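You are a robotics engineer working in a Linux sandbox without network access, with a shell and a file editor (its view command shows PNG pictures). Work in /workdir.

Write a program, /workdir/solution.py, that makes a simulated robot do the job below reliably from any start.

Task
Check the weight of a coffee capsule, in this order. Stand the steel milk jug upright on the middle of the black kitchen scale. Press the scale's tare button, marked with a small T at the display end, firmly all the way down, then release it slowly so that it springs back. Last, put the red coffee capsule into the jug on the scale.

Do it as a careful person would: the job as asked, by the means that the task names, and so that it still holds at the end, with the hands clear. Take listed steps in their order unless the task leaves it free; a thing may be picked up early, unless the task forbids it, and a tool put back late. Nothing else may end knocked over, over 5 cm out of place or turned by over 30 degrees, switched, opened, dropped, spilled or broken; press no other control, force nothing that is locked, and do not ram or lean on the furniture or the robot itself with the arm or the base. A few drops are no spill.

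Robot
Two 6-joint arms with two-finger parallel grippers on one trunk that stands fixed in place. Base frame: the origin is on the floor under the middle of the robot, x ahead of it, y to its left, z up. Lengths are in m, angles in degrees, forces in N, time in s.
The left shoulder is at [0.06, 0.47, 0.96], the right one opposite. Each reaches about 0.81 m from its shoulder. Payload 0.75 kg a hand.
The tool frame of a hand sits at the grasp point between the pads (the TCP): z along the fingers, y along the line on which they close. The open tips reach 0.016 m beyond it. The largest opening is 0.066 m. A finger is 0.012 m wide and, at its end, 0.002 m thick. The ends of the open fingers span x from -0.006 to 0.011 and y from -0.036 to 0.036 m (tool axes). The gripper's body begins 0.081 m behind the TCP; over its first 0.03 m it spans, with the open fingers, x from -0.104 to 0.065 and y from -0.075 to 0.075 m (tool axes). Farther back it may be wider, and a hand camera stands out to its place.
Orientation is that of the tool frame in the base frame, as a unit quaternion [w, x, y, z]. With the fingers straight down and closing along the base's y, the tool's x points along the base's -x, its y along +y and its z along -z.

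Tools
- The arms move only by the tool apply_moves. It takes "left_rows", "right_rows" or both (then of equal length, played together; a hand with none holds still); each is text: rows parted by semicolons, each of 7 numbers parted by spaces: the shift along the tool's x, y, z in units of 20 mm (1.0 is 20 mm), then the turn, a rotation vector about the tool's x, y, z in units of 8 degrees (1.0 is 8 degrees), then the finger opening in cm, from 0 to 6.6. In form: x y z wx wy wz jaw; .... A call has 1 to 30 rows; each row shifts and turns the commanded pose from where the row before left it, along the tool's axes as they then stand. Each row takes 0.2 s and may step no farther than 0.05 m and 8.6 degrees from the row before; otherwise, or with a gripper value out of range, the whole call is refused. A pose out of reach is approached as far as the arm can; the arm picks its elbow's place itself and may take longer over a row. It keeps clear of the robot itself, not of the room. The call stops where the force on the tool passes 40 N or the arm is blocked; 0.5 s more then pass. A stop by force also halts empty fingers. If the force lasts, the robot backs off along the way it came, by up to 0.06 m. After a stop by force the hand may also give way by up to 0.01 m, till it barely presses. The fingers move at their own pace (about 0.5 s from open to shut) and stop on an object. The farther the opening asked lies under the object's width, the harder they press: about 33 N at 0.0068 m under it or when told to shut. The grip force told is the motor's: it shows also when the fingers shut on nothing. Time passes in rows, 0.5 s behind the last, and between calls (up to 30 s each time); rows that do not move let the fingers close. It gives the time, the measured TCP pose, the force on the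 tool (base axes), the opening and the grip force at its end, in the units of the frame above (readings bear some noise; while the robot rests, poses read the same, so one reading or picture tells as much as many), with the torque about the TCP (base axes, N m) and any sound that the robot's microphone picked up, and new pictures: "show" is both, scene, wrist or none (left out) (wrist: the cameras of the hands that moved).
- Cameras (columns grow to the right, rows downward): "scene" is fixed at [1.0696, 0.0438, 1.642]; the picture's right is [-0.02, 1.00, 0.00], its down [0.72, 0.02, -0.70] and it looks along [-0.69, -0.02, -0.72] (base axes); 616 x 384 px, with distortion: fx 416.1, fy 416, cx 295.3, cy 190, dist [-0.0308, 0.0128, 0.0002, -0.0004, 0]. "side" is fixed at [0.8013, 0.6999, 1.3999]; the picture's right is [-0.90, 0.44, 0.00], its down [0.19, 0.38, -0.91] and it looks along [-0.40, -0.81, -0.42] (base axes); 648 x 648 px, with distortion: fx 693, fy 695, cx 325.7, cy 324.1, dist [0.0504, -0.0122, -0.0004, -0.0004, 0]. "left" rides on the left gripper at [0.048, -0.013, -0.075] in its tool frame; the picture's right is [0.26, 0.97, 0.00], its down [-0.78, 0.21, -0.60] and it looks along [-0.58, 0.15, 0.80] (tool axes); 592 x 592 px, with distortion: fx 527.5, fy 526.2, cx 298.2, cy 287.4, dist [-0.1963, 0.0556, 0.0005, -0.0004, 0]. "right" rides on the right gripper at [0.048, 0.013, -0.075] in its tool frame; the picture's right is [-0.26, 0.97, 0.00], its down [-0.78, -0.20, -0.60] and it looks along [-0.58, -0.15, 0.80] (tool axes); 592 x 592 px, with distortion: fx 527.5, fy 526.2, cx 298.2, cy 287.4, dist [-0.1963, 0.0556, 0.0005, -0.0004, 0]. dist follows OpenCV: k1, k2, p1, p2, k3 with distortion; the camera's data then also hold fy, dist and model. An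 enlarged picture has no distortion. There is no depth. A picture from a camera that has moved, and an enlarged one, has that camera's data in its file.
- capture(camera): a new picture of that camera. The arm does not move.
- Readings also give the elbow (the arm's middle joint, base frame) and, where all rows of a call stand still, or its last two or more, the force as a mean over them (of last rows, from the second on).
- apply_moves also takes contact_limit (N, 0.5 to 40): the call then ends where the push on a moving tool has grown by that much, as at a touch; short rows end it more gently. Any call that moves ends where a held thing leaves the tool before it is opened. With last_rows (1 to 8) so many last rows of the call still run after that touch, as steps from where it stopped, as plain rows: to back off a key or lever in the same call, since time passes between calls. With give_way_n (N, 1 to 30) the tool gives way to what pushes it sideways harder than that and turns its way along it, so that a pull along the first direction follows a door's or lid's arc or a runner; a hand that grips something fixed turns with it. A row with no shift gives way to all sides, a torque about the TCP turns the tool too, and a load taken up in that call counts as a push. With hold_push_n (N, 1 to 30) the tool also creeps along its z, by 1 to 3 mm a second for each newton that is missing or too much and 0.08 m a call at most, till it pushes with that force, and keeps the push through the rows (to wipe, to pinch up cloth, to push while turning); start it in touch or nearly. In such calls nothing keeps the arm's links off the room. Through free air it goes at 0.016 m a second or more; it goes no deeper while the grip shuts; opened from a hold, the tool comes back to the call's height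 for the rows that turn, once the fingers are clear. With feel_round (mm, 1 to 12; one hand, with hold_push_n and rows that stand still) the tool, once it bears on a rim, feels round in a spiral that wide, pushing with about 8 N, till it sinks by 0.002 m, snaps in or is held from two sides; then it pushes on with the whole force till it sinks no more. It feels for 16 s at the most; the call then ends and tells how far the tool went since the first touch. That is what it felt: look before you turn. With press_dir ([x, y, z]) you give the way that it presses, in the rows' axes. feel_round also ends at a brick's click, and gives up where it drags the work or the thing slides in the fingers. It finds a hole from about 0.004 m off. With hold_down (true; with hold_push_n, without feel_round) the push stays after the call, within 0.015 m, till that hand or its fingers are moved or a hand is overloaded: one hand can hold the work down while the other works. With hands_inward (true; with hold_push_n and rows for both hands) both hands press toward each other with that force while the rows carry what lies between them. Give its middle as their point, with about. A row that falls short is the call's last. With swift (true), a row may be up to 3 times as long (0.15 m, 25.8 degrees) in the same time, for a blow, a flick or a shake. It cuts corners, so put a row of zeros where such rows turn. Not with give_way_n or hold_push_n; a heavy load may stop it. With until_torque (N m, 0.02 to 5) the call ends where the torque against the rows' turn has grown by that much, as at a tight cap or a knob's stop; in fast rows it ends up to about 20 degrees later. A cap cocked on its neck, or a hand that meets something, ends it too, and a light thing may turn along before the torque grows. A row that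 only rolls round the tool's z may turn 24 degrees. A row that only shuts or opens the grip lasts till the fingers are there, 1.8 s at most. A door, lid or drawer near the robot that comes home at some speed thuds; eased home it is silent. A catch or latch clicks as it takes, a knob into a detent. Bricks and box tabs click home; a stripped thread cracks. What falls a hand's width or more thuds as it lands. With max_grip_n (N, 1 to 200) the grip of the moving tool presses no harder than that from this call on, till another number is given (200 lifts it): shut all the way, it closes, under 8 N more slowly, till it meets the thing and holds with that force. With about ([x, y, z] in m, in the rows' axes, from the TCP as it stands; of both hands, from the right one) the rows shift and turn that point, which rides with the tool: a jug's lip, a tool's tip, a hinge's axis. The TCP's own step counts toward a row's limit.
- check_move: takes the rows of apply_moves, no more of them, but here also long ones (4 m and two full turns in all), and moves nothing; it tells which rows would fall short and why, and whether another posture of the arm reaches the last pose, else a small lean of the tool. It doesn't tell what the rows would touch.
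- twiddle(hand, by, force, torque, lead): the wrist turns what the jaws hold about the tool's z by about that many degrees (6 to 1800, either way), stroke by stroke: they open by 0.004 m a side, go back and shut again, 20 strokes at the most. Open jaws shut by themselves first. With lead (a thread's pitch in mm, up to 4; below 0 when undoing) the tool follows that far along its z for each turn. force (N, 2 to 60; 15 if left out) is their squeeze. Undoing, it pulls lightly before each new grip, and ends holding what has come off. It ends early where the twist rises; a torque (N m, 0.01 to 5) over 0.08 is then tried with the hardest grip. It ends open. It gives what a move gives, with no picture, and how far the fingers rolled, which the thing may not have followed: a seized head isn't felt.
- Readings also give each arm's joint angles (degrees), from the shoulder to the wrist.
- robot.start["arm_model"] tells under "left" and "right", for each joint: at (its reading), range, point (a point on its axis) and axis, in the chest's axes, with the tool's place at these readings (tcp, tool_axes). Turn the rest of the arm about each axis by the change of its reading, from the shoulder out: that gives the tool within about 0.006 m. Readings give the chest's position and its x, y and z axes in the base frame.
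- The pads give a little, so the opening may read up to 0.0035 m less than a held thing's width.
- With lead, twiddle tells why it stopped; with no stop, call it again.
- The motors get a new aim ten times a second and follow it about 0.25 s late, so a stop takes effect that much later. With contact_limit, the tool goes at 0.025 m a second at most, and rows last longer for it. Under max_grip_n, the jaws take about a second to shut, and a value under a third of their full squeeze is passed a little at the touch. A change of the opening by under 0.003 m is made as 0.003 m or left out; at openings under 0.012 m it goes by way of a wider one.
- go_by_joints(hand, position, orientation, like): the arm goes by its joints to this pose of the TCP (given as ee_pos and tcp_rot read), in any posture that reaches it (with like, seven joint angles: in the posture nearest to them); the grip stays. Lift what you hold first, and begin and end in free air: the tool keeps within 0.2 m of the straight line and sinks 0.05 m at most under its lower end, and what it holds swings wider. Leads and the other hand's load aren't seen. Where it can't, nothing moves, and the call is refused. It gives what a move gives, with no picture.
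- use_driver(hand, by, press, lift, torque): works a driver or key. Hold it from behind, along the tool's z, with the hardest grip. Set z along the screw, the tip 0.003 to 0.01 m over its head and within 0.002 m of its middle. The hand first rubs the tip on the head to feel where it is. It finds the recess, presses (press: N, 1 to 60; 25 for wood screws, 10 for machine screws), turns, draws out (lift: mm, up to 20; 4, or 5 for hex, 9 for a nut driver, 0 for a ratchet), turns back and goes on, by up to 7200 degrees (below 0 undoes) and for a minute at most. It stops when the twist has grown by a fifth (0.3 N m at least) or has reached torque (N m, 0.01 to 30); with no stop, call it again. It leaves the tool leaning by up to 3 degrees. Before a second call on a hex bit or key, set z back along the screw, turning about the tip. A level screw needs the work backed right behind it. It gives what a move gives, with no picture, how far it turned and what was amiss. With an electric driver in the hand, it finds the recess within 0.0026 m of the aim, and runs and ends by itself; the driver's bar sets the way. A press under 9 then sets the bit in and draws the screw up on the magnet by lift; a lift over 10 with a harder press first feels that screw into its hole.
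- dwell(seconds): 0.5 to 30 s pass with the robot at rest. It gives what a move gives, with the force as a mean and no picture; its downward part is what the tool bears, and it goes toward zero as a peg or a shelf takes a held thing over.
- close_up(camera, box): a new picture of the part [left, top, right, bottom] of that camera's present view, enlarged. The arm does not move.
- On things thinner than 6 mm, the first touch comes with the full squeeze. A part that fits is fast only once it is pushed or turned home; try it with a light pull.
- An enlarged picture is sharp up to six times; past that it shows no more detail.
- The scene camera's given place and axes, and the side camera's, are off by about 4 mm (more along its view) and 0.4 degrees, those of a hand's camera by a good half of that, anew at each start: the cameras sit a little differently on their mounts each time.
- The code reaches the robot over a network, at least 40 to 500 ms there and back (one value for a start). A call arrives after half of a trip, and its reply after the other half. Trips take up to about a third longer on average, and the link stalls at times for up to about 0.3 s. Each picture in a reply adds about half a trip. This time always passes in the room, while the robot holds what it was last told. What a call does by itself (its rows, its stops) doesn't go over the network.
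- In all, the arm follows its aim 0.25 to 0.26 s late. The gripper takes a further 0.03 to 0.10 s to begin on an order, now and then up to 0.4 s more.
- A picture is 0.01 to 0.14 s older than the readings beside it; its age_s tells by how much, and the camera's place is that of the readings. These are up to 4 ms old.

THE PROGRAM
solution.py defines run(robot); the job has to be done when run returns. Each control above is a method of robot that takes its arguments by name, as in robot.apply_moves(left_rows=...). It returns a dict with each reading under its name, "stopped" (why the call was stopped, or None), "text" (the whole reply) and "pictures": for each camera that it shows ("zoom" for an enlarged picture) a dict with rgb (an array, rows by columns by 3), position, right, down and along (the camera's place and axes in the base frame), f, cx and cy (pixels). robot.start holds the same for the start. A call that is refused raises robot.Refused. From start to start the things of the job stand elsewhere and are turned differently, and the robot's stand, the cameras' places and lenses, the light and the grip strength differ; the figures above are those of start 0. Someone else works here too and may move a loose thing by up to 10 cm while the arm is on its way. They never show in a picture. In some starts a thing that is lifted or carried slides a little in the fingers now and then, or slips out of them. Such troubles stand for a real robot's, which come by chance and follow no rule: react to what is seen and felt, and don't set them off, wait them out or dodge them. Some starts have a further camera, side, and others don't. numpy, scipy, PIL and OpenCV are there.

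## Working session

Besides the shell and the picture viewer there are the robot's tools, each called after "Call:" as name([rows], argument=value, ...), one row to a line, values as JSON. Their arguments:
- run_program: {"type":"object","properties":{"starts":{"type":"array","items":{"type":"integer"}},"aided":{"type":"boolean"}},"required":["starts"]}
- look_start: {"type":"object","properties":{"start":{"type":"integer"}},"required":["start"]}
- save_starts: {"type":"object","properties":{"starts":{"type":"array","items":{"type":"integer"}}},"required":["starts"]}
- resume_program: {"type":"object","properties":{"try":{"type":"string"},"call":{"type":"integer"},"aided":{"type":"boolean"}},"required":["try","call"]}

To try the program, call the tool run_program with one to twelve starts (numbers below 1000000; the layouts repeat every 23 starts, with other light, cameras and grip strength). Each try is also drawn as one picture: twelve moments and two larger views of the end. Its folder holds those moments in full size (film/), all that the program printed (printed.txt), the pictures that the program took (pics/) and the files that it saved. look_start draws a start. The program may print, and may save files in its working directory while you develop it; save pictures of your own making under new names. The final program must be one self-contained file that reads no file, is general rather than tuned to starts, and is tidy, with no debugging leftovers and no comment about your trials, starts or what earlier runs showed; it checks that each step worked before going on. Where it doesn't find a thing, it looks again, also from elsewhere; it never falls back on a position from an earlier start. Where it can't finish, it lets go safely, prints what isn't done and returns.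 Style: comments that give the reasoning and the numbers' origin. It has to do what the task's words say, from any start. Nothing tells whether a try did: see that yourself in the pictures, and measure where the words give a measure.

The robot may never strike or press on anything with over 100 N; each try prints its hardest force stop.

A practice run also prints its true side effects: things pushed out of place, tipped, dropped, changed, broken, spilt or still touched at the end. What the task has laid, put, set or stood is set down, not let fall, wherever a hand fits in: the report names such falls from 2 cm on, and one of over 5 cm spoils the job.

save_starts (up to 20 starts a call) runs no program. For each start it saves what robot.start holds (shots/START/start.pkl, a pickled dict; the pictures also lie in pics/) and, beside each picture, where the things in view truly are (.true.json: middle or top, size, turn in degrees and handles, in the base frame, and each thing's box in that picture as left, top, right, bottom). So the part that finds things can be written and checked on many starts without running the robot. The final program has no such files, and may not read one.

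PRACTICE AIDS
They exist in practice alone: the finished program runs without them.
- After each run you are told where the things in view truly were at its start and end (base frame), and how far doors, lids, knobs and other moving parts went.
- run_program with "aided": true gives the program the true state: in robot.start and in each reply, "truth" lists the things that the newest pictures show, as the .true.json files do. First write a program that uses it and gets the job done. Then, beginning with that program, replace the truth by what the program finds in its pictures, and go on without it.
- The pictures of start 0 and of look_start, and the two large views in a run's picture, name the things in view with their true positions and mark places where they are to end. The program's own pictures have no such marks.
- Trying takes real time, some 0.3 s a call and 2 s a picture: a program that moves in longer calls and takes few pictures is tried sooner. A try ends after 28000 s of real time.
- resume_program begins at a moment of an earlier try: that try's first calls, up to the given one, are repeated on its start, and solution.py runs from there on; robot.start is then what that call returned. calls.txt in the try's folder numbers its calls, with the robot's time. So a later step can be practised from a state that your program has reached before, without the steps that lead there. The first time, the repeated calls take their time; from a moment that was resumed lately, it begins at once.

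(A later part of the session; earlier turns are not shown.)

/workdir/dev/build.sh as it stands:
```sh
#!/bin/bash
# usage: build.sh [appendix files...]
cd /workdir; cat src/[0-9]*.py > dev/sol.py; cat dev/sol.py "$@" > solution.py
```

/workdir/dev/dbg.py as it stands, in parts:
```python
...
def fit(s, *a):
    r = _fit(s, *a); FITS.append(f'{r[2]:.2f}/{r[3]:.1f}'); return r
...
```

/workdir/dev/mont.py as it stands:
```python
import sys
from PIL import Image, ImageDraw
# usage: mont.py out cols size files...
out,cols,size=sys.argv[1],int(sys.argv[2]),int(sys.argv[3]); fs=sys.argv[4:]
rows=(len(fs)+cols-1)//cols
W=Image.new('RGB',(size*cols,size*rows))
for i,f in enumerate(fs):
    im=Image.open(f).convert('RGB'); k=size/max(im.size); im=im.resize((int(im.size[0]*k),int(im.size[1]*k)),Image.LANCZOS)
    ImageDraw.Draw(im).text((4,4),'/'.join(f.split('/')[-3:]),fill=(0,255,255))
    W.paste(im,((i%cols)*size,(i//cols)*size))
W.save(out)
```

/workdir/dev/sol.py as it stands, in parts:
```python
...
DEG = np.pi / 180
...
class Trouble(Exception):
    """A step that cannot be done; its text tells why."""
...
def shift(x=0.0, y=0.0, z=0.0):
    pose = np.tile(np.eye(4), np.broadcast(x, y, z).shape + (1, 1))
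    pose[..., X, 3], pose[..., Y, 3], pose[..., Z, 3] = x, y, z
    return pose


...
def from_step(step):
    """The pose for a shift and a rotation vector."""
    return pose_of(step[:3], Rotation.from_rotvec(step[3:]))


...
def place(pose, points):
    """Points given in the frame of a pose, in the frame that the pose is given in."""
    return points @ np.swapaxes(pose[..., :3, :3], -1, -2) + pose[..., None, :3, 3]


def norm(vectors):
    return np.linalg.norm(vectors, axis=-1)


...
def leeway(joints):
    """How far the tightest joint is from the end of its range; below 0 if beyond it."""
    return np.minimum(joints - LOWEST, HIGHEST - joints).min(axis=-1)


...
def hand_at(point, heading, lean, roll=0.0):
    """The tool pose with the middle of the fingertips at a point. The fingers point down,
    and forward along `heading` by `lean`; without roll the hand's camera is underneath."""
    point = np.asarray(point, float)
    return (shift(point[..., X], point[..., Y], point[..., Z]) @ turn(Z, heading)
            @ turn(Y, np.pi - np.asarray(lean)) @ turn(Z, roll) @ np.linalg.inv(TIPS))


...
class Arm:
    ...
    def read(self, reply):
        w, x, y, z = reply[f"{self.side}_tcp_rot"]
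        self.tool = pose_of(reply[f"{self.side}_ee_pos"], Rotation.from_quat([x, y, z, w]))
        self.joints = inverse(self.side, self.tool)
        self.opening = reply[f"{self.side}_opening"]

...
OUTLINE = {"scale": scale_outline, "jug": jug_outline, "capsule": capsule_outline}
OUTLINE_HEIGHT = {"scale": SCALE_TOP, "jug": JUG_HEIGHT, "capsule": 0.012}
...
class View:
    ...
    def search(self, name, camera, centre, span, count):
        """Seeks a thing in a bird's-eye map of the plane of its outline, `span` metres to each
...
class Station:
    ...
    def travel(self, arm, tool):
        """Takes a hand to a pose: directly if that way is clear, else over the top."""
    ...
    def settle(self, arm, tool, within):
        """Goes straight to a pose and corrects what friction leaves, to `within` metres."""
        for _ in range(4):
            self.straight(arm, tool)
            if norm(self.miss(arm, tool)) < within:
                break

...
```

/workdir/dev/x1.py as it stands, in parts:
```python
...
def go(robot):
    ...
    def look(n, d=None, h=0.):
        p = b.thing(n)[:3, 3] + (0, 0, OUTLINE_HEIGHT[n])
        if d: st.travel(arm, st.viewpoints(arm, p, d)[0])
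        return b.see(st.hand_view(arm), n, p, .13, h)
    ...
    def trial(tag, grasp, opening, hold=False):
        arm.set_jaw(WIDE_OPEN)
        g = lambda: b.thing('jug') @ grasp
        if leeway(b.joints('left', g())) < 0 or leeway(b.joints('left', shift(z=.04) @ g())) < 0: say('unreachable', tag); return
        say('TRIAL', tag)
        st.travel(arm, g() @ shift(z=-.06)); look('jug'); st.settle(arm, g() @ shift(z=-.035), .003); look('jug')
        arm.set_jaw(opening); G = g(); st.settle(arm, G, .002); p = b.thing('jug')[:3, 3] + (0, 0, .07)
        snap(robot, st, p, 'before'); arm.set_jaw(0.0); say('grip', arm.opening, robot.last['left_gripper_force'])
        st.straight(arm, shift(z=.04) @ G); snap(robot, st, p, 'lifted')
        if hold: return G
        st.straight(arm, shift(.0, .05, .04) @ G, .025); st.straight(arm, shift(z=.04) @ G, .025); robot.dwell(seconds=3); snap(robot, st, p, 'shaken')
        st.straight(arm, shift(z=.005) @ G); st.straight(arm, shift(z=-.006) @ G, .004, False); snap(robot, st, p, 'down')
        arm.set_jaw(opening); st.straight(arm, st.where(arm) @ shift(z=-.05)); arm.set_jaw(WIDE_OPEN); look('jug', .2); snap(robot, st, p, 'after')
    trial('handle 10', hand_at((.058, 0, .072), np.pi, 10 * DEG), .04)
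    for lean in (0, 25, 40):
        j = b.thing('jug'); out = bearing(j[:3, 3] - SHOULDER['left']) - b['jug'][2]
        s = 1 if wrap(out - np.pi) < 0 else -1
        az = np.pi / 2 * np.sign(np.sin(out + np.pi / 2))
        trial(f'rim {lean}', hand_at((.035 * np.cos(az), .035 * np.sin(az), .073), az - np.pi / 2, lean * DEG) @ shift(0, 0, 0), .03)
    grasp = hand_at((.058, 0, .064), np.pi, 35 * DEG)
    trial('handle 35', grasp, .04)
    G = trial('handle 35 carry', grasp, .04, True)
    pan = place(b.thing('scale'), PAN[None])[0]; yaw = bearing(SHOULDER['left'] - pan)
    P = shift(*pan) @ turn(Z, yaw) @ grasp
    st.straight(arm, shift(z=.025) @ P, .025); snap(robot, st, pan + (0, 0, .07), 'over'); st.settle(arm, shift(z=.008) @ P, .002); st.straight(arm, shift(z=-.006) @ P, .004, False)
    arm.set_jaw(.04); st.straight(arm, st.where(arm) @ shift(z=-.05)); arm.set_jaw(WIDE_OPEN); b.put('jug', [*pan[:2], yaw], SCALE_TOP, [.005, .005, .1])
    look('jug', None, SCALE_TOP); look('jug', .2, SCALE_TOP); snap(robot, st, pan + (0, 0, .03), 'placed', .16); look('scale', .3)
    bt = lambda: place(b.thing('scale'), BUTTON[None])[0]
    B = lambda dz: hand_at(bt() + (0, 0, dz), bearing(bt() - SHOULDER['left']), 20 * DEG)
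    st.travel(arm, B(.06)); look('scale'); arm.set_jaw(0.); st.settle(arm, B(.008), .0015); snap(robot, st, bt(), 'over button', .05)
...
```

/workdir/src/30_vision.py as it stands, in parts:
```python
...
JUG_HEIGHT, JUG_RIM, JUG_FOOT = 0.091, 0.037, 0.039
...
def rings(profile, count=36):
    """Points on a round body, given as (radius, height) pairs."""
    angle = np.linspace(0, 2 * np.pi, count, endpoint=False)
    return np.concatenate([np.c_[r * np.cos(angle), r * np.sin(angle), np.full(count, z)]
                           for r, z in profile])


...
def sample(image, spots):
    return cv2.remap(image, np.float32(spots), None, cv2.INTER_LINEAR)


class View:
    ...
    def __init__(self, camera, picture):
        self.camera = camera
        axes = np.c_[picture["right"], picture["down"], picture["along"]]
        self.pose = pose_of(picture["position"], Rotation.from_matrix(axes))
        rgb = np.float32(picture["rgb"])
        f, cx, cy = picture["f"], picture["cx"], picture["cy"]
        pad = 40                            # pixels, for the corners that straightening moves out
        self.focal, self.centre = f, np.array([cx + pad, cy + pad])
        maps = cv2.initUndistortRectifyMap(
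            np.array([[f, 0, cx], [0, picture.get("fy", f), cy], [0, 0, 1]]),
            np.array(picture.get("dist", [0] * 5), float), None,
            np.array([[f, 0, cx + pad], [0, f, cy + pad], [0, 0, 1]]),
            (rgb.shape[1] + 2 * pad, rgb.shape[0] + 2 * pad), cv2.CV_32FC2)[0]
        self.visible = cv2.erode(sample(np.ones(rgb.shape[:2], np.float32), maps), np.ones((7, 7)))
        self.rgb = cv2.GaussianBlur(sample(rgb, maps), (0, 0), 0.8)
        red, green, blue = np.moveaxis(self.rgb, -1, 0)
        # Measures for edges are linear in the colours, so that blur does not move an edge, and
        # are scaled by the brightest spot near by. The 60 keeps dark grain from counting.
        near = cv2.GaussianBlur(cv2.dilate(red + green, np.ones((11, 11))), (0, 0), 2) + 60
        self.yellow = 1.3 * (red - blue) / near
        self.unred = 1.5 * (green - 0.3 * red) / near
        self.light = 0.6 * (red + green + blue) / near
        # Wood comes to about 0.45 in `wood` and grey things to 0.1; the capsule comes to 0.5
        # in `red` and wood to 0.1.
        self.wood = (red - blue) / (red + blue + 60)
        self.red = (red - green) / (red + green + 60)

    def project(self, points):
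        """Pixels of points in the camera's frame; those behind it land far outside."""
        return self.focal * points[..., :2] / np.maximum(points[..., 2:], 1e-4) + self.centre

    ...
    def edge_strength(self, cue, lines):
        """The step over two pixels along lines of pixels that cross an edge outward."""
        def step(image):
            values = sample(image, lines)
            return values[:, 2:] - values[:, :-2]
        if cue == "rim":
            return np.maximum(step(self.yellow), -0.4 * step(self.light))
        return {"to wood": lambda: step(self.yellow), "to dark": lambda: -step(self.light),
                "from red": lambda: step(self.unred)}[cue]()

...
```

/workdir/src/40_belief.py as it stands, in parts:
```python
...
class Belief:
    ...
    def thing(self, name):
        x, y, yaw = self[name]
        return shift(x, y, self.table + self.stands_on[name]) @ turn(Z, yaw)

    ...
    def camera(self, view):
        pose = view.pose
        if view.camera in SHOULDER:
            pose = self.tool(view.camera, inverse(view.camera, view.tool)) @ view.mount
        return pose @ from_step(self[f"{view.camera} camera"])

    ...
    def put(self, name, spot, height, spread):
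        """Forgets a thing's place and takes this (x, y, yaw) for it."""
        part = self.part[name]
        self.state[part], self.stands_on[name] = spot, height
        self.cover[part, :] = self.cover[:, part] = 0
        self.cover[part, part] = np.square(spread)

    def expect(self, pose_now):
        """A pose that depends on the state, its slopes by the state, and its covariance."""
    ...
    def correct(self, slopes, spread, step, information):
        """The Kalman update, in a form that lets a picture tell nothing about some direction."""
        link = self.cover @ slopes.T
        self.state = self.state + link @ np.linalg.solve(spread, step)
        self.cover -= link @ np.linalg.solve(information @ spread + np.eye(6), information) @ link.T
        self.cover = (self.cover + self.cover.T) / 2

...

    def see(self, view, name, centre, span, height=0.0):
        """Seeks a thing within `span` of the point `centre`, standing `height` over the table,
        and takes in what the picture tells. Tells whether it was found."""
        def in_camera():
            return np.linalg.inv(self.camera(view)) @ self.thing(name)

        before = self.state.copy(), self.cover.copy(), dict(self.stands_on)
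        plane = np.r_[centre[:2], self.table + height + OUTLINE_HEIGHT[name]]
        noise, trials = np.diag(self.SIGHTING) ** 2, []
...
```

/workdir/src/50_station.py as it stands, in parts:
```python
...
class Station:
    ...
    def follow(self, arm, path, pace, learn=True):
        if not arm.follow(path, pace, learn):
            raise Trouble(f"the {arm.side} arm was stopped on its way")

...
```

View /workdir/dev/m0.png

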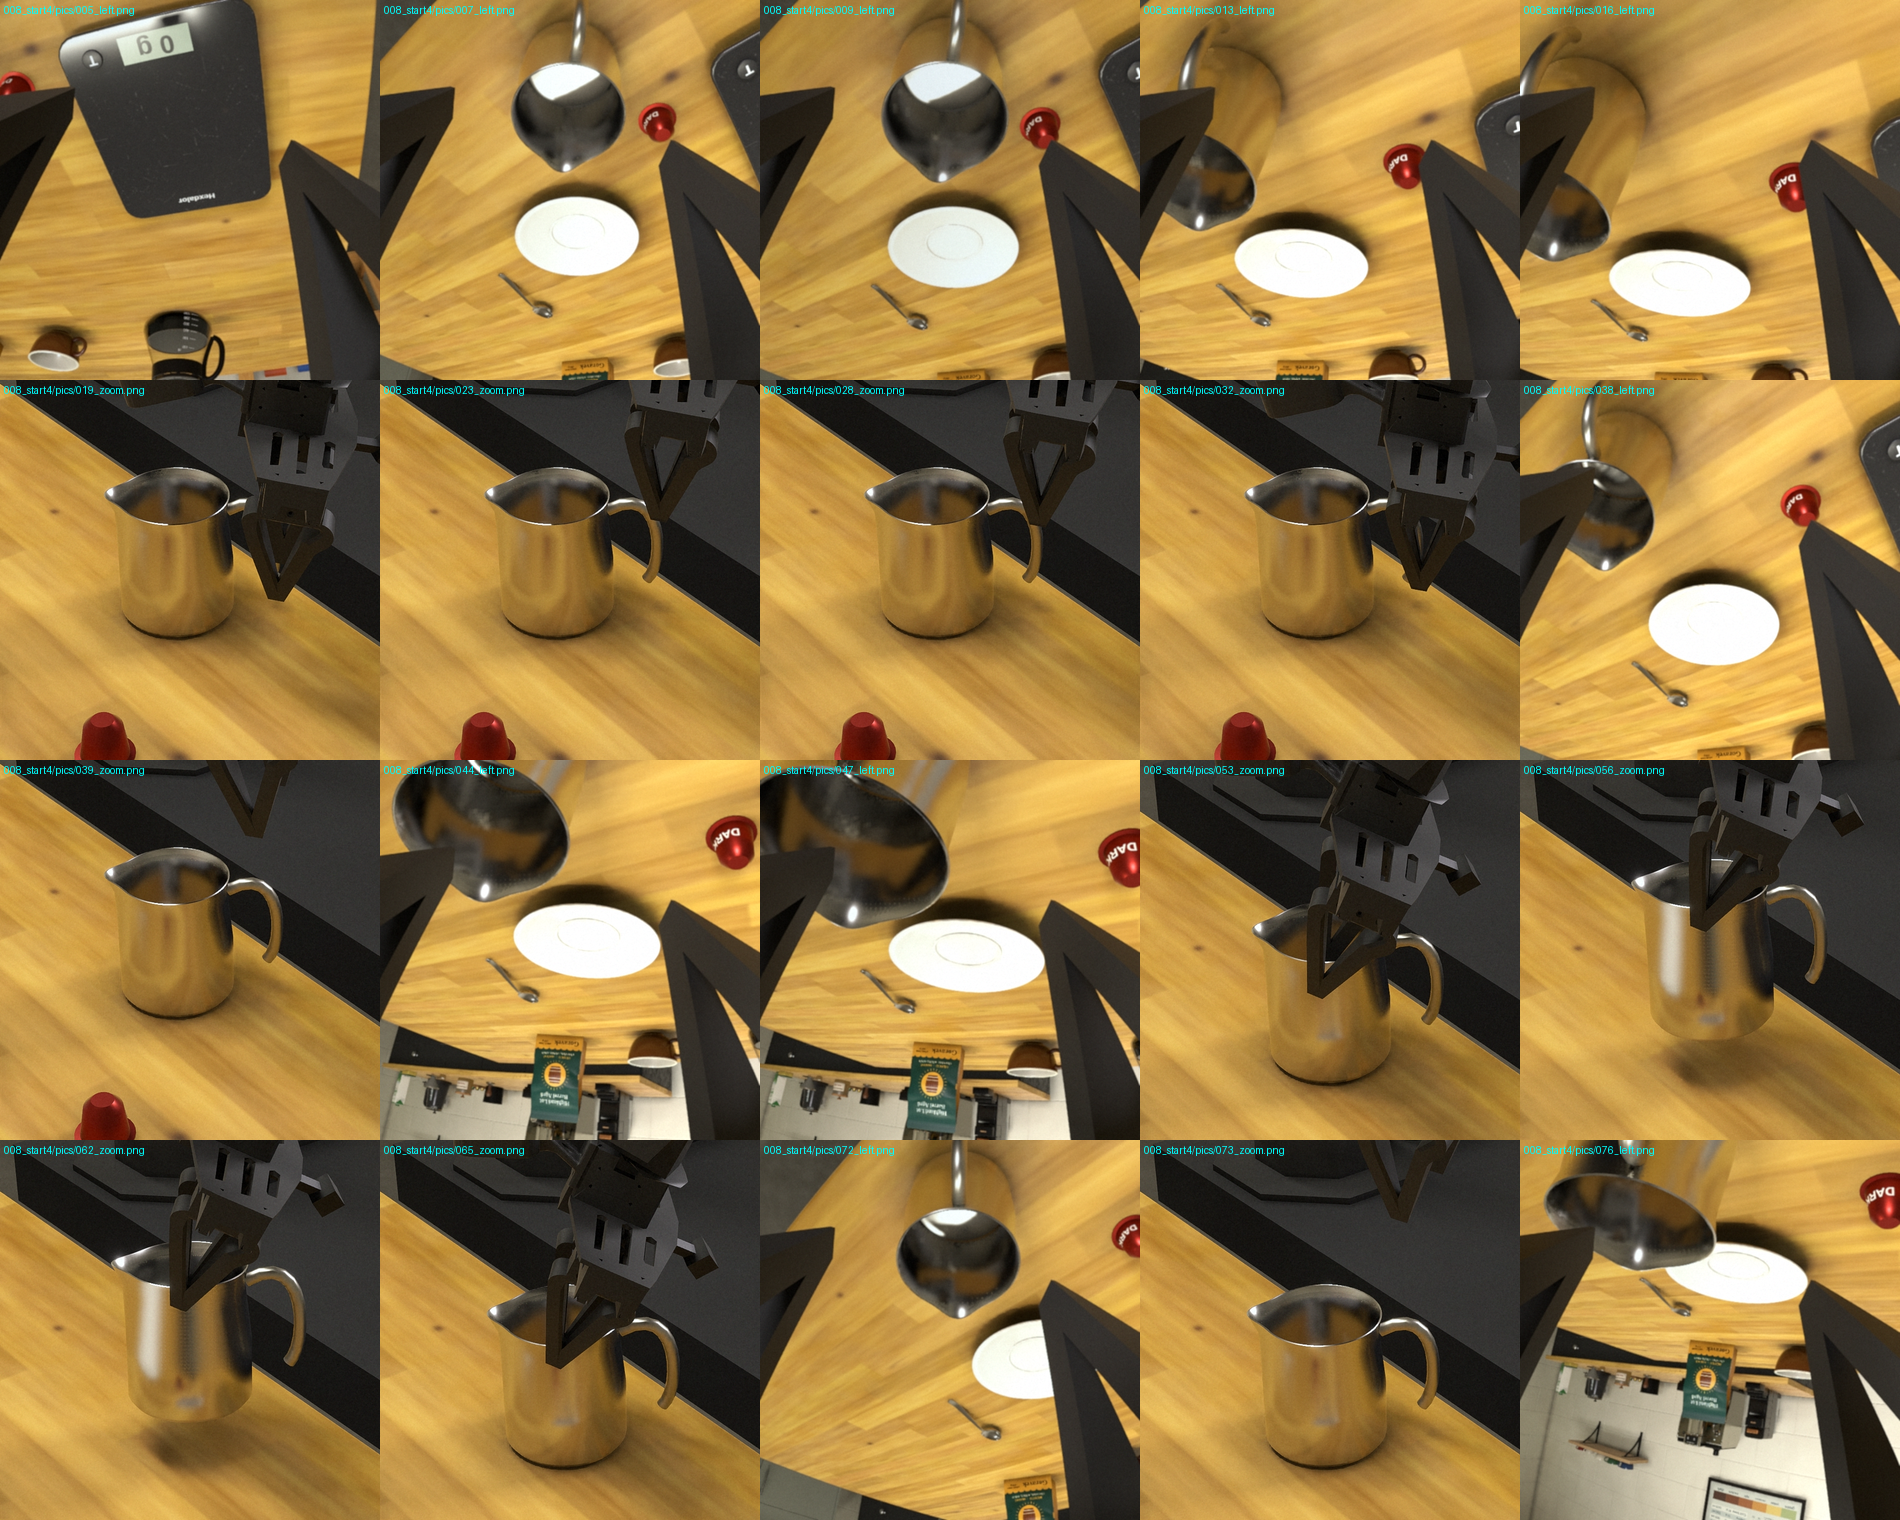

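```bash
cd /workdir; python3 - <<'E'
s=open('src/40_belief.py').read()
a=s.index("    def see(self")
s=s[:a]+'''    def sighting(self, view, name, start=None, reach=0.008):
        """Fits a thing's outline near its believed place. Gives the share of the outline that
        fits (0 if too little shows or the pose is implausible), the pose and the update."""
        guess, slopes, spread = self.expect(
            lambda: np.linalg.inv(self.camera(view)) @ self.thing(name))
        spread += np.diag(self.SIGHTING) ** 2
        step, information, support, share = view.fit(OUTLINE[name], guess, spread,
                                                     guess if start is None else start, reach)
        # 25 is passed by chance once in 3000 times, with six degrees of freedom.
        if share < 0.45 or step @ np.linalg.solve(spread, step) > 25:
            support = 0.0
        return support, guess @ from_step(step), (slopes, spread, step, information)

    def see(self, view, name, centre, span, height=0.0):
        """Seeks a thing within `span` of the point `centre`, standing `height` over the table,
        and takes in what the picture tells. Gives "there", "moved" or None if not found."""
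        known = self.stands_on.get(name) == height
        if known:
            support, _, update = self.sighting(view, name)
            if support > 0.75:
                self.correct(*update)
                return "there"
        plane = np.r_[centre[:2], self.table + height + OUTLINE_HEIGHT[name]]
        eye = self.camera(view)[:3, 3] - plane
        if eye[Z] < np.sin(25 * DEG) * norm(eye):
            return None                     # seen this flat, any round thing might pass for it
        before, trials = (self.state.copy(), self.cover.copy(), dict(self.stands_on)), []
        for spot in view.search(name, self.camera(view), plane, span, 3):
            self.put(name, spot, height, self.LOST)
            trials.append((*self.sighting(view, name), spot))
            if trials[-1][0] > 0.8:
                break
        self.state, self.cover, self.stands_on = before
        if not trials or max(trial[0] for trial in trials) < 0.5:
            return None
        support, found, update, spot = max(trials, key=lambda trial: trial[0])
        if known:
            # If the picture fits as well with the thing where it was, it has not been moved,
            # and the sighting then also tells about the camera that took it.
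            kept, _, same = self.sighting(view, name, found, 0.002)
            if kept > support - 0.1:
                self.correct(*same)
                return "there"
        self.put(name, spot, height, self.LOST)
        self.correct(*update)
        return "moved"
'''
open('src/40_belief.py','w').write(s)
s=open('dev/x1.py').read()
s=s.replace("""        st.travel(arm, g() @ shift(z=-.06)); look('jug'); st.settle(arm, g() @ shift(z=-.035), .003); look('jug')
""","""        st.travel(arm, g() @ shift(z=-.05))
        if look('jug') != 'there' and tag == 'handle 10': look('jug', .26); look('jug', .2); st.travel(arm, g() @ shift(z=-.05)); look('jug')
""").replace("for lean in (0, 25, 40):","for lean in (40,):")
open('dev/x1.py','w').write(s)
E
dev/build.sh dev/dbg.py dev/x1.py; python3 -c "import solution"
```

```text
(no output)
```

Call:
run_program(starts=[27], aided=true)

```text
start 27: the program ran to its end; ended at 63 s after 45 calls; force stops 1, the hardest at 40 N; side effects: milk pitcher tipped; milk pitcher is still touched; picture: runs/009_start27/film.png
truly, at the start (base frame, m): milk pitcher middle [0.398, 0.062, 0.945], turned 137.0 degrees; kitchen scale pan top [0.594, 0.23, 0.918], turned -90.0 degrees; kitchen scale tare button middle [0.49, 0.175, 0.919], slid to -0.0 (shut 0.0, open 0.002); coffee capsule middle [0.503, 0.085, 0.913], turned -62.0 degrees; kitchen scale middle [0.576, 0.23, 0.909], turned -90.0 degrees
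truly, at the end (base frame, m): milk pitcher middle [0.401, 0.146, 0.981], turned 69.0 degrees; kitchen scale pan top [0.594, 0.23, 0.918], turned -90.0 degrees; kitchen scale tare button middle [0.49, 0.175, 0.919], slid to -0.0 (shut 0.0, open 0.002); coffee capsule middle [0.503, 0.085, 0.913], turned -62.0 degrees; kitchen scale middle [0.576, 0.23, 0.909], turned -90.0 degrees; saucer middle [0.586, -0.07, 0.91], turned -90.0 degrees
truly, parts that move: kitchen scale tare button slides from 0 (shut) to 2 (open) mm: -0 at the start, -0 to -0 on the way, -0 at the end
Traceback (most recent call last):
  File "solution.py", line 807, in run
    try: go(robot)
         ~~^^^^^^^
  File "solution.py", line 846, in go
    trial(f'rim {lean}', hand_at((.035 * np.cos(az), .035 * np.sin(az), .073), az - np.pi / 2, lean * DEG) @ shift(0, 0, 0), .03)
    ~~~~~^^^^^^^^^^^^^^^^^^^^^^^^^^^^^^^^^^^^^^^^^^^^^^^^^^^^^^^^^^^^^^^^^^^^^^^^^^^^^^^^^^^^^^^^^^^^^^^^^^^^^^^^^^^^^^^^^^^^^^^^
  File "solution.py", line 838, in trial
    st.straight(arm, shift(.0, .05, .04) @ G, .025); st.straight(arm, shift(z=.04) @ G, .025); robot.dwell(seconds=3); snap(robot, st, p, 'shaken')
    ~~~~~~~~~~~^^^^^^^^^^^^^^^^^^^^^^^^^^^^^^^^^^^^
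  File "solution.py", line 717, in straight
    self.follow(arm, self.belief.joints(arm.side, poses @ np.linalg.inv(TIPS)), 0.04, learn)
    ~~~~~~~~~~~^^^^^^^^^^^^^^^^^^^^^^^^^^^^^^^^^^^^^^^^^^^^^^^^^^^^^^^^^^^^^^^^^^^^^^^^^^^^^
  File "solution.py", line 697, in follow
    raise Trouble(f"the {arm.side} arm was stopped on its way")
<run_path>.Trouble: the left arm was stopped on its way
```

```bash
cd /workdir; cut -c1-230 runs/009_start27/debug.txt; python3 dev/mont.py dev/m0.png 5 380 $(ls runs/009_start27/pics/*.png | tail -n +5) runs/009_start27/film/$(ls runs/009_start27/film | tail -1)
```

```text
  #3 t5 left to [ 463.  256. 1129.] miss [-0.3  1.4  1.9] dq [ 0.   0.6  0.5  0.2 -0.4 -0.2] open 66.0 F [-20.4, 10.8, -15.0]
 #4 SEE left scale there ['0.17/0.8', '0.82/0.9', '0.86/0.9'] chg [ 0.1 -0.4  0.5] err [ 0.1 -0.4  0.5] table 899.3
  #5 t8 left to [ 367.   79. 1106.] miss [-1.5 -2.1  1.6] dq [-0.1  0.3  0.1 -0.4 -0.4  0.2] open 66.0 F [-17.9, 21.8, -15.8]
 #6 SEE left jug there ['0.88/1.0'] chg [-0.7 -0.8  0.1] err [-0.7 -0.8  0.1] table 899.1
  #7 t9 left to [ 373.   71. 1089.] miss [-0.9  2.  -0.7] dq [ 0.   0.6  1.1  0.1 -0.3 -0.1] open 66.0 F [3.8, -5.3, 10.2]
 #8 SEE left jug there ['0.89/1.0'] chg [-0.1  0.1 -0. ] err [-0.8 -0.7  0.1] table 898.7
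TRIAL handle 10
  #10 t11 left to [ 362.   86. 1035.] miss [-0.8  0.3  4.8] dq [-0.1  0.1 -0.8  0.1  0.9  0.3] open 66.0 F [14.1, -16.4, 7.3]
 #11 SEE left jug there ['0.82/1.0'] chg [-0.1  0.4 -0.1] err [-0.9 -0.3 -0. ] table 898.6
  #13 t14 left to [368.  81. 986.] miss [ 0.1  0.2 -3.1] dq [ 0.1 -0.4 -0.1 -0.1  0.2 -0. ] open 40.0 F [2.3, -3.5, 6.8]
  #14 t15 left to [368.  81. 986.] miss [ 1.1 -0.1 -0.8] dq [ 0.  -0.1 -0.   0.1 -0.2  0.3] open 40.0 F [12.0, -12.7, 1.0]
SNAP 15 before (0.945, 0) [410.8  50.1 137. ] (0.913, 0) -0.0
grip 0.0052 25.3
  #17 t18 left to [ 368.   81. 1026.] miss [-0.1 -2.1  2.2] dq [-0.1 -0.3 -0.8 -0.   0.4 -0.5] open 5.2 F [-0.9, 2.5, -10.8]
SNAP 18 lifted (0.986, 3) [408.8  48.1 137. ] (0.913, 0) -0.0
  #19 t20 left to [ 369.  131. 1026.] miss [-0.1 -0.6 -0.7] dq [-0.1 -0.2 -0.2  0.2  0.2 -0.3] open 5.2 F [13.9, -16.1, 4.0]
  #20 t21 left to [ 368.   81. 1026.] miss [ 0.8 -0.  -5. ] dq [ 0.1 -0.6  0.   0.  -0.1  0. ] open 5.2 F [-11.7, 17.9, -10.6]
SNAP 22 shaken (0.978, 4) [409.6  48.8 136. ] (0.913, 0) -0.0
  #23 t26 left to [368.  81. 991.] miss [ 0.1 -0.2 -2.2] dq [ 0.  -0.1  0.2 -0.1 -0.3  0.3] open 5.2 F [14.3, -18.0, 5.3]
  #24 t27 left to [368.  81. 980.] miss [ 0.1 -0.6  2. ] dq [-0.   0.3  0.1 -0.  -0.3 -0.2] open 4.4 F [-0.5, 2.1, 6.8]
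SNAP 25 down (0.946, 1) [408.6  49.8 136. ] (0.913, 0) -0.0
  #27 t30 left to [ 362.   87. 1029.] miss [-1.3 -0.5  4.4] dq [-0.2  0.5 -0.   0.1  0.   0.2] open 40.0 F [-1.2, 2.7, -9.9]
  #29 t32 left to [ 373.   72. 1089.] miss [-0.5  0.3  0.7] dq [-0.   0.6  1.   0.  -0.7 -0.1] open 66.0 F [-16.4, 18.8, -13.8]
 #30 SEE left jug there ['0.86/1.0'] chg [-0.1  0.2 -0.1] err [0.2 1.1 0.9] table 898.5
SNAP 31 after (0.945, 0) [409.6  48.8 136. ] (0.913, 0) -0.0
TRIAL rim 40
  #33 t36 left to [ 405.   96. 1027.] miss [2.2 0.6 0.8] dq [ 0.3 -0.2 -0.6 -0.2  0.5  0.4] open 66.0 F [12.1, -13.9, 2.2]
 #34 SEE left jug moved ['0.54/0.7', '0.66/0.8', '0.24/0.8', '0.07/1.0', '0.39/0.7'] chg [  47.4   -4.6 -125.9] err [  47.6   -3.5 -124.9] table 898.4
  #37 t45 left to [357.  94. 949.] miss [ -0.8   3.1 -12. ] dq [  0.2  42.   87.7  21.1 -33.3  37. ] open 30.0 F [23.2, -18.3, 1.2]
  #38 t48 left to [357.  94. 949.] miss [ -3.2   4.3 -15.5] dq [  0.   42.2  88.7  21.5 -33.7  36.7] open 30.0 F [22.9, -18.4, 1.5]
  #39 t52 left to [357.  94. 949.] miss [ -5.5   5.  -18. ] dq [ -0.1  41.6  88.5  21.4 -33.   36.9] open 30.0 F [22.5, -18.9, 0.3]
  #40 t55 left to [357.  94. 949.] miss [ -4.1   9.4 -18.7] dq [  0.2  41.5  88.4  21.9 -32.4  36.7] open 30.0 F [23.4, -18.5, -0.4]
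SNAP 41 before (0.948, 64) [358.7 130.5  89. ] (0.913, 0) -0.0
grip 0.0088 25.3
  #43 t60 left to [342. 106. 975.] miss [ -6.1  10.6 -24.5] dq [ -0.   46.2  99.2  28.4 -35.1  44.8] open 8.4 F [23.0, -17.8, -1.0]
SNAP 44 lifted (0.962, 55) [345.4 148.8  68. ] (0.913, 0) -0.0
  STOP 45 stopped in row 7 (left hand): the force on the tool passed its limit at 40 N (the readings are from after the stop); the commanded pose is now the measured one clock: 62.7|left_ee_pos: [0.3871, 0.0952, 0.9696]|left_tcp_r
  #45 t63 left to [379. 118. 989.] miss [  7.4 -22.6 -18.7] dq [ -1.4  22.3  51.7  16.4 -18.8  23.2] open 8.4 F [-19.7, 14.6, -6.3]
```

View /workdir/dev/m0.png

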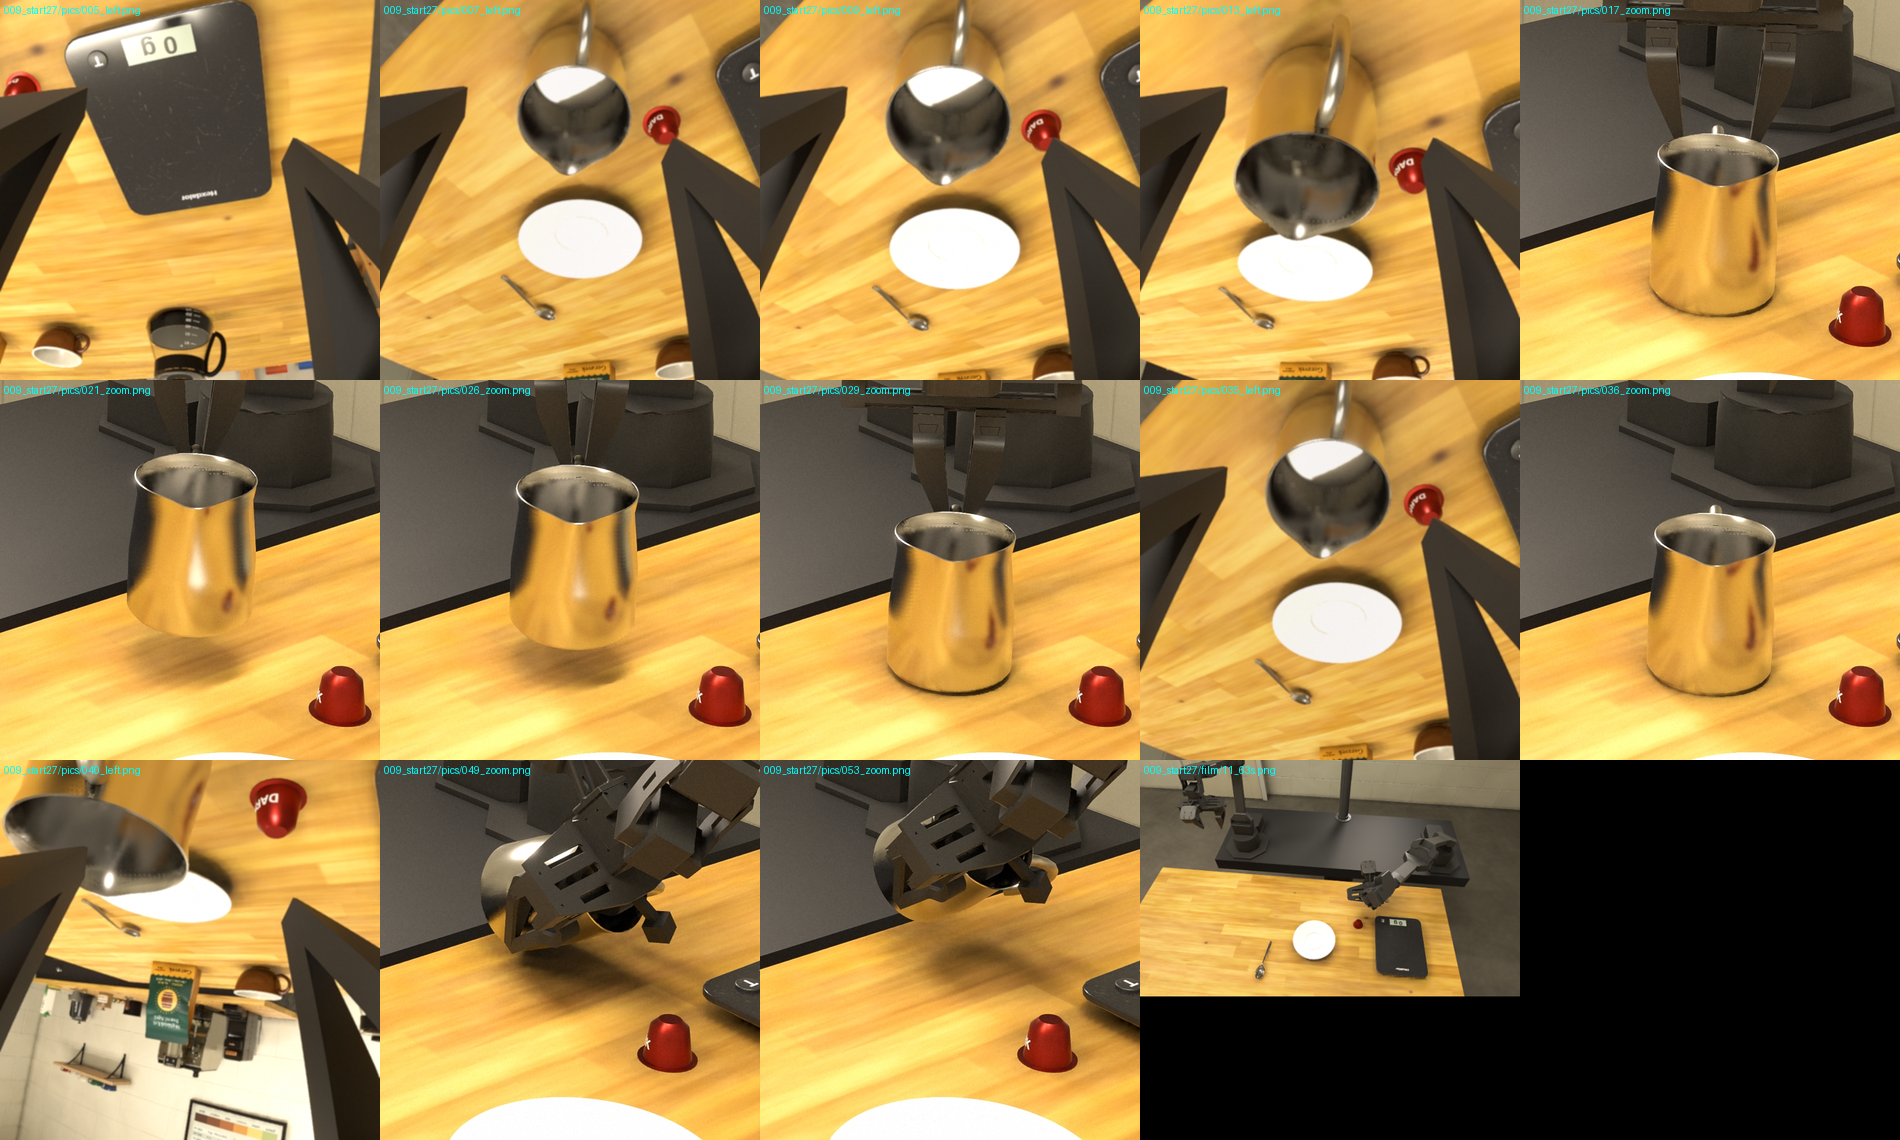

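```bash
cd /workdir; python3 - <<'E'
s=open('src/30_vision.py').read()
s=s.replace("np.maximum(step(self.yellow), -0.4 * step(self.light))","np.maximum(step(self.yellow), 0.4 * abs(step(self.light)))")
s=s.replace('''        self.red = (red - green) / (red + green + 60)
''','''        self.red = (red - green) / (red + green + 60)
        wooden = green[self.wood > 0.3]
        self.white = np.float32(blue > 0.9 * (np.median(wooden) if wooden.size else 255))
''')
open('src/30_vision.py','w').write(s)
s=open('src/40_belief.py').read()
s=s.replace('''            support = 0.0
        return support, guess @ from_step(step),''','''            support = 0.0
        found = guess @ from_step(step)
        if name == "jug":                   # unlike a saucer or a cup, it is not white inside
            inside = view.project(place(found, rings([(0.85 * JUG_RIM, JUG_HEIGHT)])))
            support *= sample(view.white, inside[None]).mean() < 0.6
        return support, found,''')
open('src/40_belief.py','w').write(s)
s=open('src/50_station.py').read()
s=s.replace('''        if not arm.follow(path, pace, learn):''','''        if leeway(np.array(path)).min() < min(-3 * DEG, leeway(arm.joints) - DEG):
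            raise Trouble(f"the {arm.side} arm cannot reach that far")
        if not arm.follow(path, pace, learn):''')
open('src/50_station.py','w').write(s)
s=open('dev/x1.py').read()
s=s.replace("for lean in (40,):","for lean in ():").replace("""    trial('handle 10', hand_at((.058, 0, .072), np.pi, 10 * DEG), .04)
""","").replace("    trial('handle 35', grasp, .04)\n","").replace(" and tag == 'handle 10'","")
open('dev/x1.py','w').write(s)
E
dev/build.sh dev/dbg.py dev/x1.py; python3 -c "import solution"
```

```text
(no output)
```

Call:
run_program(starts=[27], aided=true)

```text
start 27: the program ran to its end; ended at 78 s after 74 calls; force stops 1, the hardest at 42 N; side effects: none; picture: runs/010_start27/film.png
truly, at the start (base frame, m): milk pitcher middle [0.398, 0.062, 0.945], turned 137.0 degrees; kitchen scale pan top [0.594, 0.23, 0.918], turned -90.0 degrees; kitchen scale tare button middle [0.49, 0.175, 0.919], slid to -0.0 (shut 0.0, open 0.002); coffee capsule middle [0.503, 0.085, 0.913], turned -62.0 degrees; kitchen scale middle [0.576, 0.23, 0.909], turned -90.0 degrees
truly, at the end (base frame, m): milk pitcher middle [0.58, 0.234, 0.963], turned 155.0 degrees; kitchen scale pan top [0.594, 0.23, 0.918], turned -90.0 degrees; kitchen scale tare button middle [0.491, 0.174, 0.919], slid to -0.0 (shut 0.0, open 0.002); coffee capsule middle [0.507, 0.085, 0.913], turned -65.0 degrees; kitchen scale middle [0.576, 0.23, 0.909], turned -90.0 degrees; saucer middle [0.586, -0.07, 0.91], turned -90.0 degrees; teaspoon middle [0.67, -0.23, 0.907], turned -6.0 degrees
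truly, parts that move: kitchen scale tare button slides from 0 (shut) to 2 (open) mm: -0 at the start, -0 to 2 on the way, -0 at the end
Traceback (most recent call last):
  File "solution.py", line 815, in run
    try: go(robot)
         ~~^^^^^^^
  File "solution.py", line 870, in go
    snap(robot, st, cp(), 'at capsule', .06); arm.set_jaw(0., 8); say('grip', arm.opening, robot.last['left_gripper_force']); st.straight(arm, shift(z=.04) @ C()); snap(robot, st, cp(), 'capsule up', .08)
                                                                                                                              ~~~~~~~~~~~^^^^^^^^^^^^^^^^^^^^^^^^^
  File "solution.py", line 725, in straight
    self.follow(arm, self.belief.joints(arm.side, poses @ np.linalg.inv(TIPS)), 0.04, learn)
    ~~~~~~~~~~~^^^^^^^^^^^^^^^^^^^^^^^^^^^^^^^^^^^^^^^^^^^^^^^^^^^^^^^^^^^^^^^^^^^^^^^^^^^^^
  File "solution.py", line 705, in follow
    raise Trouble(f"the {arm.side} arm was stopped on its way")
<run_path>.Trouble: the left arm was stopped on its way
```

```bash
cd /workdir; cut -c1-200 runs/010_start27/debug.txt | tail -n +7; python3 dev/mont.py dev/m0.png 6 320 $(ls runs/010_start27/pics/*.png | tail -n +8 | awk 'NR<12 || NR>16' | head -24)
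```

```text
TRIAL handle 35 carry
  #10 t12 left to [ 342.  106. 1019.] miss [ 2.2 -0.5  4.1] dq [ 0.2 -0.1 -1.  -0.4  0.8  0.5] open 66.0 F [9.0, -11.4, 2.1]
 #11 SEE left jug there ['0.88/1.0'] chg [-0.4  0.9 -0.1] err [-1.4  0.3 -0. ] table 898.5
  #13 t15 left to [363.  87. 981.] miss [ 1.5  0.1 -1.6] dq [ 0.1 -0.4 -0.3  0.3  0.2 -0.2] open 40.0 F [-9.3, 12.3, -1.1]
  #14 t16 left to [363.  87. 981.] miss [-0.1 -0.8 -0.1] dq [ 0.  -0.1 -0.1 -0.5 -0.1  0.3] open 40.0 F [10.4, -13.5, 1.5]
SNAP 15 before (0.945, 0) [410.8  50.1 137. ] (0.913, 0) -0.0
grip 0.0048 24.9
  #17 t19 left to [ 363.   87. 1021.] miss [ 0.8 -0.3  0.1] dq [ 0.2 -0.3 -0.5 -0.5  0.5  0.6] open 4.4 F [-0.9, 0.4, -12.3]
SNAP 18 lifted (0.98, 7) [409.   52.3 138. ] (0.913, 0) -0.0
  #19 t22 left to [ 539.  252. 1024.] miss [-0.2  0.8 -5.2] dq [ 0.1 -0.4  0.2 -0.3  0.   0.4] open 4.4 F [-17.0, 7.9, -8.0]
SNAP 20 over (0.978, 8) [592.  231.9 156. ] (0.913, 0) -0.0
  #21 t24 left to [ 539.  253. 1007.] miss [-0.3  0.5 -1.2] dq [-0.   0.   0.2  0.2 -0.2 -0. ] open 4.4 F [3.8, -1.0, 8.9]
  #22 t25 left to [539. 253. 993.] miss [ 1.5 -0.4  5. ] dq [ 0.   0.3 -0.1  0.  -0.3  0.2] open 4.4 F [5.8, -3.7, 13.3]
  #24 t28 left to [ 513.  265. 1033.] miss [0.4 0.4 2.7] dq [-0.1  0.3  0.   0.5 -0.2 -0.4] open 40.4 F [15.4, -8.3, 1.9]
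 #26 SEE left jug there ['0.82/1.0'] chg [ 0.5 -1.7 -0.2] err [-2.4  2.8  0.7] table 898.5
  #27 t31 left to [ 535.  240. 1100.] miss [-0.2 -0.9  0.9] dq [-0.1  0.7  1.1  0.1 -1.1  0.2] open 66.0 F [-20.8, 10.3, -12.6]
 #28 SEE left jug there ['0.78/1.0'] chg [ 0.1 -0.1  0.2] err [-2.5  3.3  0.8] table 899.3
SNAP 29 placed (0.963, 0) [595.9 226.6 155. ] (0.913, 0) -0.0
  #30 t33 left to [ 502.  262. 1112.] miss [0.4 0.5 1.8] dq [ 0.  -0.2 -0.8  0.1  0.4 -0.3] open 66.0 F [-26.7, 12.2, -18.3]
 #31 SEE left scale there ['0.77/0.7'] chg [-0.1  0.  -0. ] err [-1.4  1.3  0.2] table 899.3
  #32 t36 left to [489. 172. 999.] miss [-0.1 -1.5 -1.2] dq [-0.1 -0.2 -0.1 -0.  -0.  -0.1] open 66.0 F [3.8, -2.4, 7.3]
 #33 SEE left scale None ['0.93/0.3', '0.37/0.6', '0.24/0.6', '0.30/0.5'] chg [0. 0. 0.] err [-1.4  1.3  0.2] table 899.3
  #35 t39 left to [489. 172. 947.] miss [-0.2  0.4 -0.8] dq [-0.1 -0.2 -0.2  0.3  0.4  0. ] open 0.0 F [2.8, -3.5, 6.6]
SNAP 36 over button (0.963, 0) [595.9 226.6 155. ] (0.913, 0) -0.0
  SOUND heard: click
  #37 t40 left to [489. 172. 939.] miss [0.2 0.  1.2] dq [-0.1  0.1  0.   0.3 -0.1 -0.3] open 0.0 F [3.2, -2.1, 9.4]
SNAP 38 press 0 tip z 0.0012 (0.963, 0) [595.9 226.6 155. ] (0.913, 0) 0.002
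  #39 t42 left to [489. 172. 934.] miss [ 0.9 -0.2  5.6] dq [-0.   0.5 -0.2  0.3  0.1 -0.3] open 0.0 F [7.3, -5.3, 17.6]
SNAP 40 press -0.005 tip z 0.0006 (0.963, 0) [595.9 226.6 155. ] (0.913, 0) 0.002
  #41 t43 left to [489. 172. 929.] miss [ 1.  -0.1 10.6] dq [-0.   1.1 -0.2  0.3  0.2 -0.3] open 0.0 F [3.7, -3.4, 20.6]
SNAP 42 press -0.01 tip z 0.0005 (0.963, 0) [595.9 226.6 155. ] (0.913, 0) 0.002
  #43 t44 left to [489. 172. 924.] miss [ 2.2 -1.1 15.4] dq [-0.   1.5 -0.3  0.2  0.2 -0.3] open 0.0 F [2.6, -1.8, 24.2]
SNAP 44 press -0.015 tip z 0.0002 (0.963, 0) [595.9 226.6 155. ] (0.913, 0) 0.002
  #45 t45 left to [489. 172. 919.] miss [ 2.5 -1.2 20.3] dq [-0.   2.  -0.4  0.3  0.2 -0.4] open 0.0 F [2.3, -0.9, 27.6]
SNAP 46 press -0.02 tip z 0.0000 (0.963, 0) [595.9 226.6 155. ] (0.913, 0) 0.002
  #47 t47 left to [489. 172. 909.] miss [ 4.  -2.1 30.7] dq [ 0.   3.  -0.6  0.2  0.5 -0.2] open 0.0 F [0.0, -0.5, 34.5]
SNAP 48 press -0.03 tip z 0.0003 (0.963, 0) [595.9 226.6 155. ] (0.913, 0) 0.002
  STOP 49 stopped in row 19 (left hand): the force on the tool passed its limit at 42 N (the readings are from after the stop); the commanded pose is now the measured one clock: 51.6|left_ee_pos: [0.4
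  #49 t52 left to [489. 172. 899.] miss [ 6.4 -3.6 41.3] dq [ 0.   3.9 -1.   0.2  0.5  0.5] open 1.2 F [-12.6, 8.8, 9.0]
SNAP 50 press -0.04 tip z 0.0008 (0.963, 0) [595.9 226.6 155. ] (0.913, 0) 0.002
  #51 t53 left to [489. 172. 919.] miss [ 5.6 -3.6 21.6] dq [ 0.   1.9 -0.5 -0.  -0.7 -0.6] open 0.0 F [-12.7, 8.6, 2.4]
SNAP 52 press -0.02 tip z 0.0012 (0.963, 0) [595.9 226.6 155. ] (0.913, 0) 0.002
  #53 t56 left to [489. 172. 934.] miss [ 1.4 -2.   7.1] dq [-0.   0.7 -0.  -0.2 -0.5 -0.3] open 0.0 F [-9.1, 7.1, -4.3]
SNAP 54 press -0.005 tip z 0.0020 (0.963, 0) [595.9 226.6 155. ] (0.913, 0) 0.001
  #55 t59 left to [489. 172. 949.] miss [ 2.  -0.8 13. ] dq [ 0.1  1.  -0.6  0.   0.4 -0.5] open 0.0 F [-3.0, 1.2, -10.6]
SNAP 56 press 0.01 tip z 0.0229 (0.963, 0) [595.9 226.6 155. ] (0.913, 0) -0.0
  #57 t60 left to [489. 172. 989.] miss [ 0.1 -2.6 13.9] dq [-0.3  1.3 -0.3  0.2 -0.2 -1.1] open 0.0 F [-1.9, 1.0, -9.0]
  #59 t63 left to [471.  97. 997.] miss [ 1.1  0.8 12. ] dq [ 0.1  1.3  0.1  0.1 -0.3 -0.8] open 66.0 F [-20.5, 19.4, -9.6]
 #60 SEE left capsule there ['0.98/1.0'] chg [-0.4  0.7 -0. ] err [-1.4  0.7 -0. ] table 899.3
  #61 t65 left to [476. 106. 972.] miss [ 0.9 -0.5  4.6] dq [-0.1  0.3 -0.2  0.4 -0.  -0.7] open 66.0 F [13.9, -14.3, 0.5]
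 #62 SEE left capsule there ['0.74/1.0', '0.73/1.0', '0.13/1.0', '0.21/0.7', '0.75/1.0'] chg [-0.3  0.5  0. ] err [-1.8  1.2  0. ] table 899.5
  #63 t67 left to [486.  98. 952.] miss [ 2.3 -0.5  5. ] dq [ 0.   0.4  0.   0.4 -0.7 -0.5] open 66.0 F [-14.2, 11.2, -0.7]
  #64 t68 left to [486.  98. 952.] miss [ 1.4 -0.5  3.4] dq [ 0.   0.1 -0.4  0.1  0.2 -0.1] open 66.0 F [-11.7, 9.7, -1.9]
  #65 t69 left to [486.  98. 952.] miss [-0.   0.7 -1.3] dq [ 0.1 -0.1  0.1 -0.2  0.1  0.1] open 66.0 F [1.7, -1.1, 5.7]
 #66 SEE left capsule there ['0.67/1.0', '0.64/1.0', '0.19/1.0', '0.10/1.0', '0.67/1.0'] chg [-0.2  0.2  0. ] err [-2.   1.4  0. ] table 899.6
  #68 t72 left to [501.  85. 924.] miss [ 0.5 -0.5  2. ] dq [ 0.   0.1 -0.2 -0.2  0.1  0.3] open 50.0 F [-15.1, 11.2, 0.6]
  #69 t72 left to [501.  85. 924.] miss [ 1.5 -0.2  0.8] dq [-0.1 -0.   0.   0.8 -0.5 -1.3] open 50.0 F [2.3, -1.4, 5.1]
  #70 t73 left to [501.  85. 924.] miss [ 1.5 -0.1  0.6] dq [ 0.1 -0.  -0.  -0.1 -0.4 -0.6] open 50.0 F [7.2, -5.9, 3.3]
  #71 t74 left to [501.  85. 924.] miss [0.7 0.4 0.6] dq [ 0.1  0.  -0.1 -0.1  0.  -0.5] open 50.0 F [6.2, -4.2, 0.4]
SNAP 72 at capsule (0.963, 0) [595.9 226.6 155. ] (0.913, 0) -0.0
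grip 0.0356 6.2
  STOP 74 stopped in row 4 (left hand): the held thing left the tool; the commanded pose is now the measured one clock: 78.5|left_ee_pos: [0.4999, 0.0868, 0.9649]|left_tcp_rot: [0.293, 0.314, 0.895, -
  #74 t78 left to [501.  85. 964.] miss [-0.9  2.   1.1] dq [0.1 0.3 0.2 0.  0.3 0.6] open 19.2 F [-0.4, 0.2, -0.9]
```

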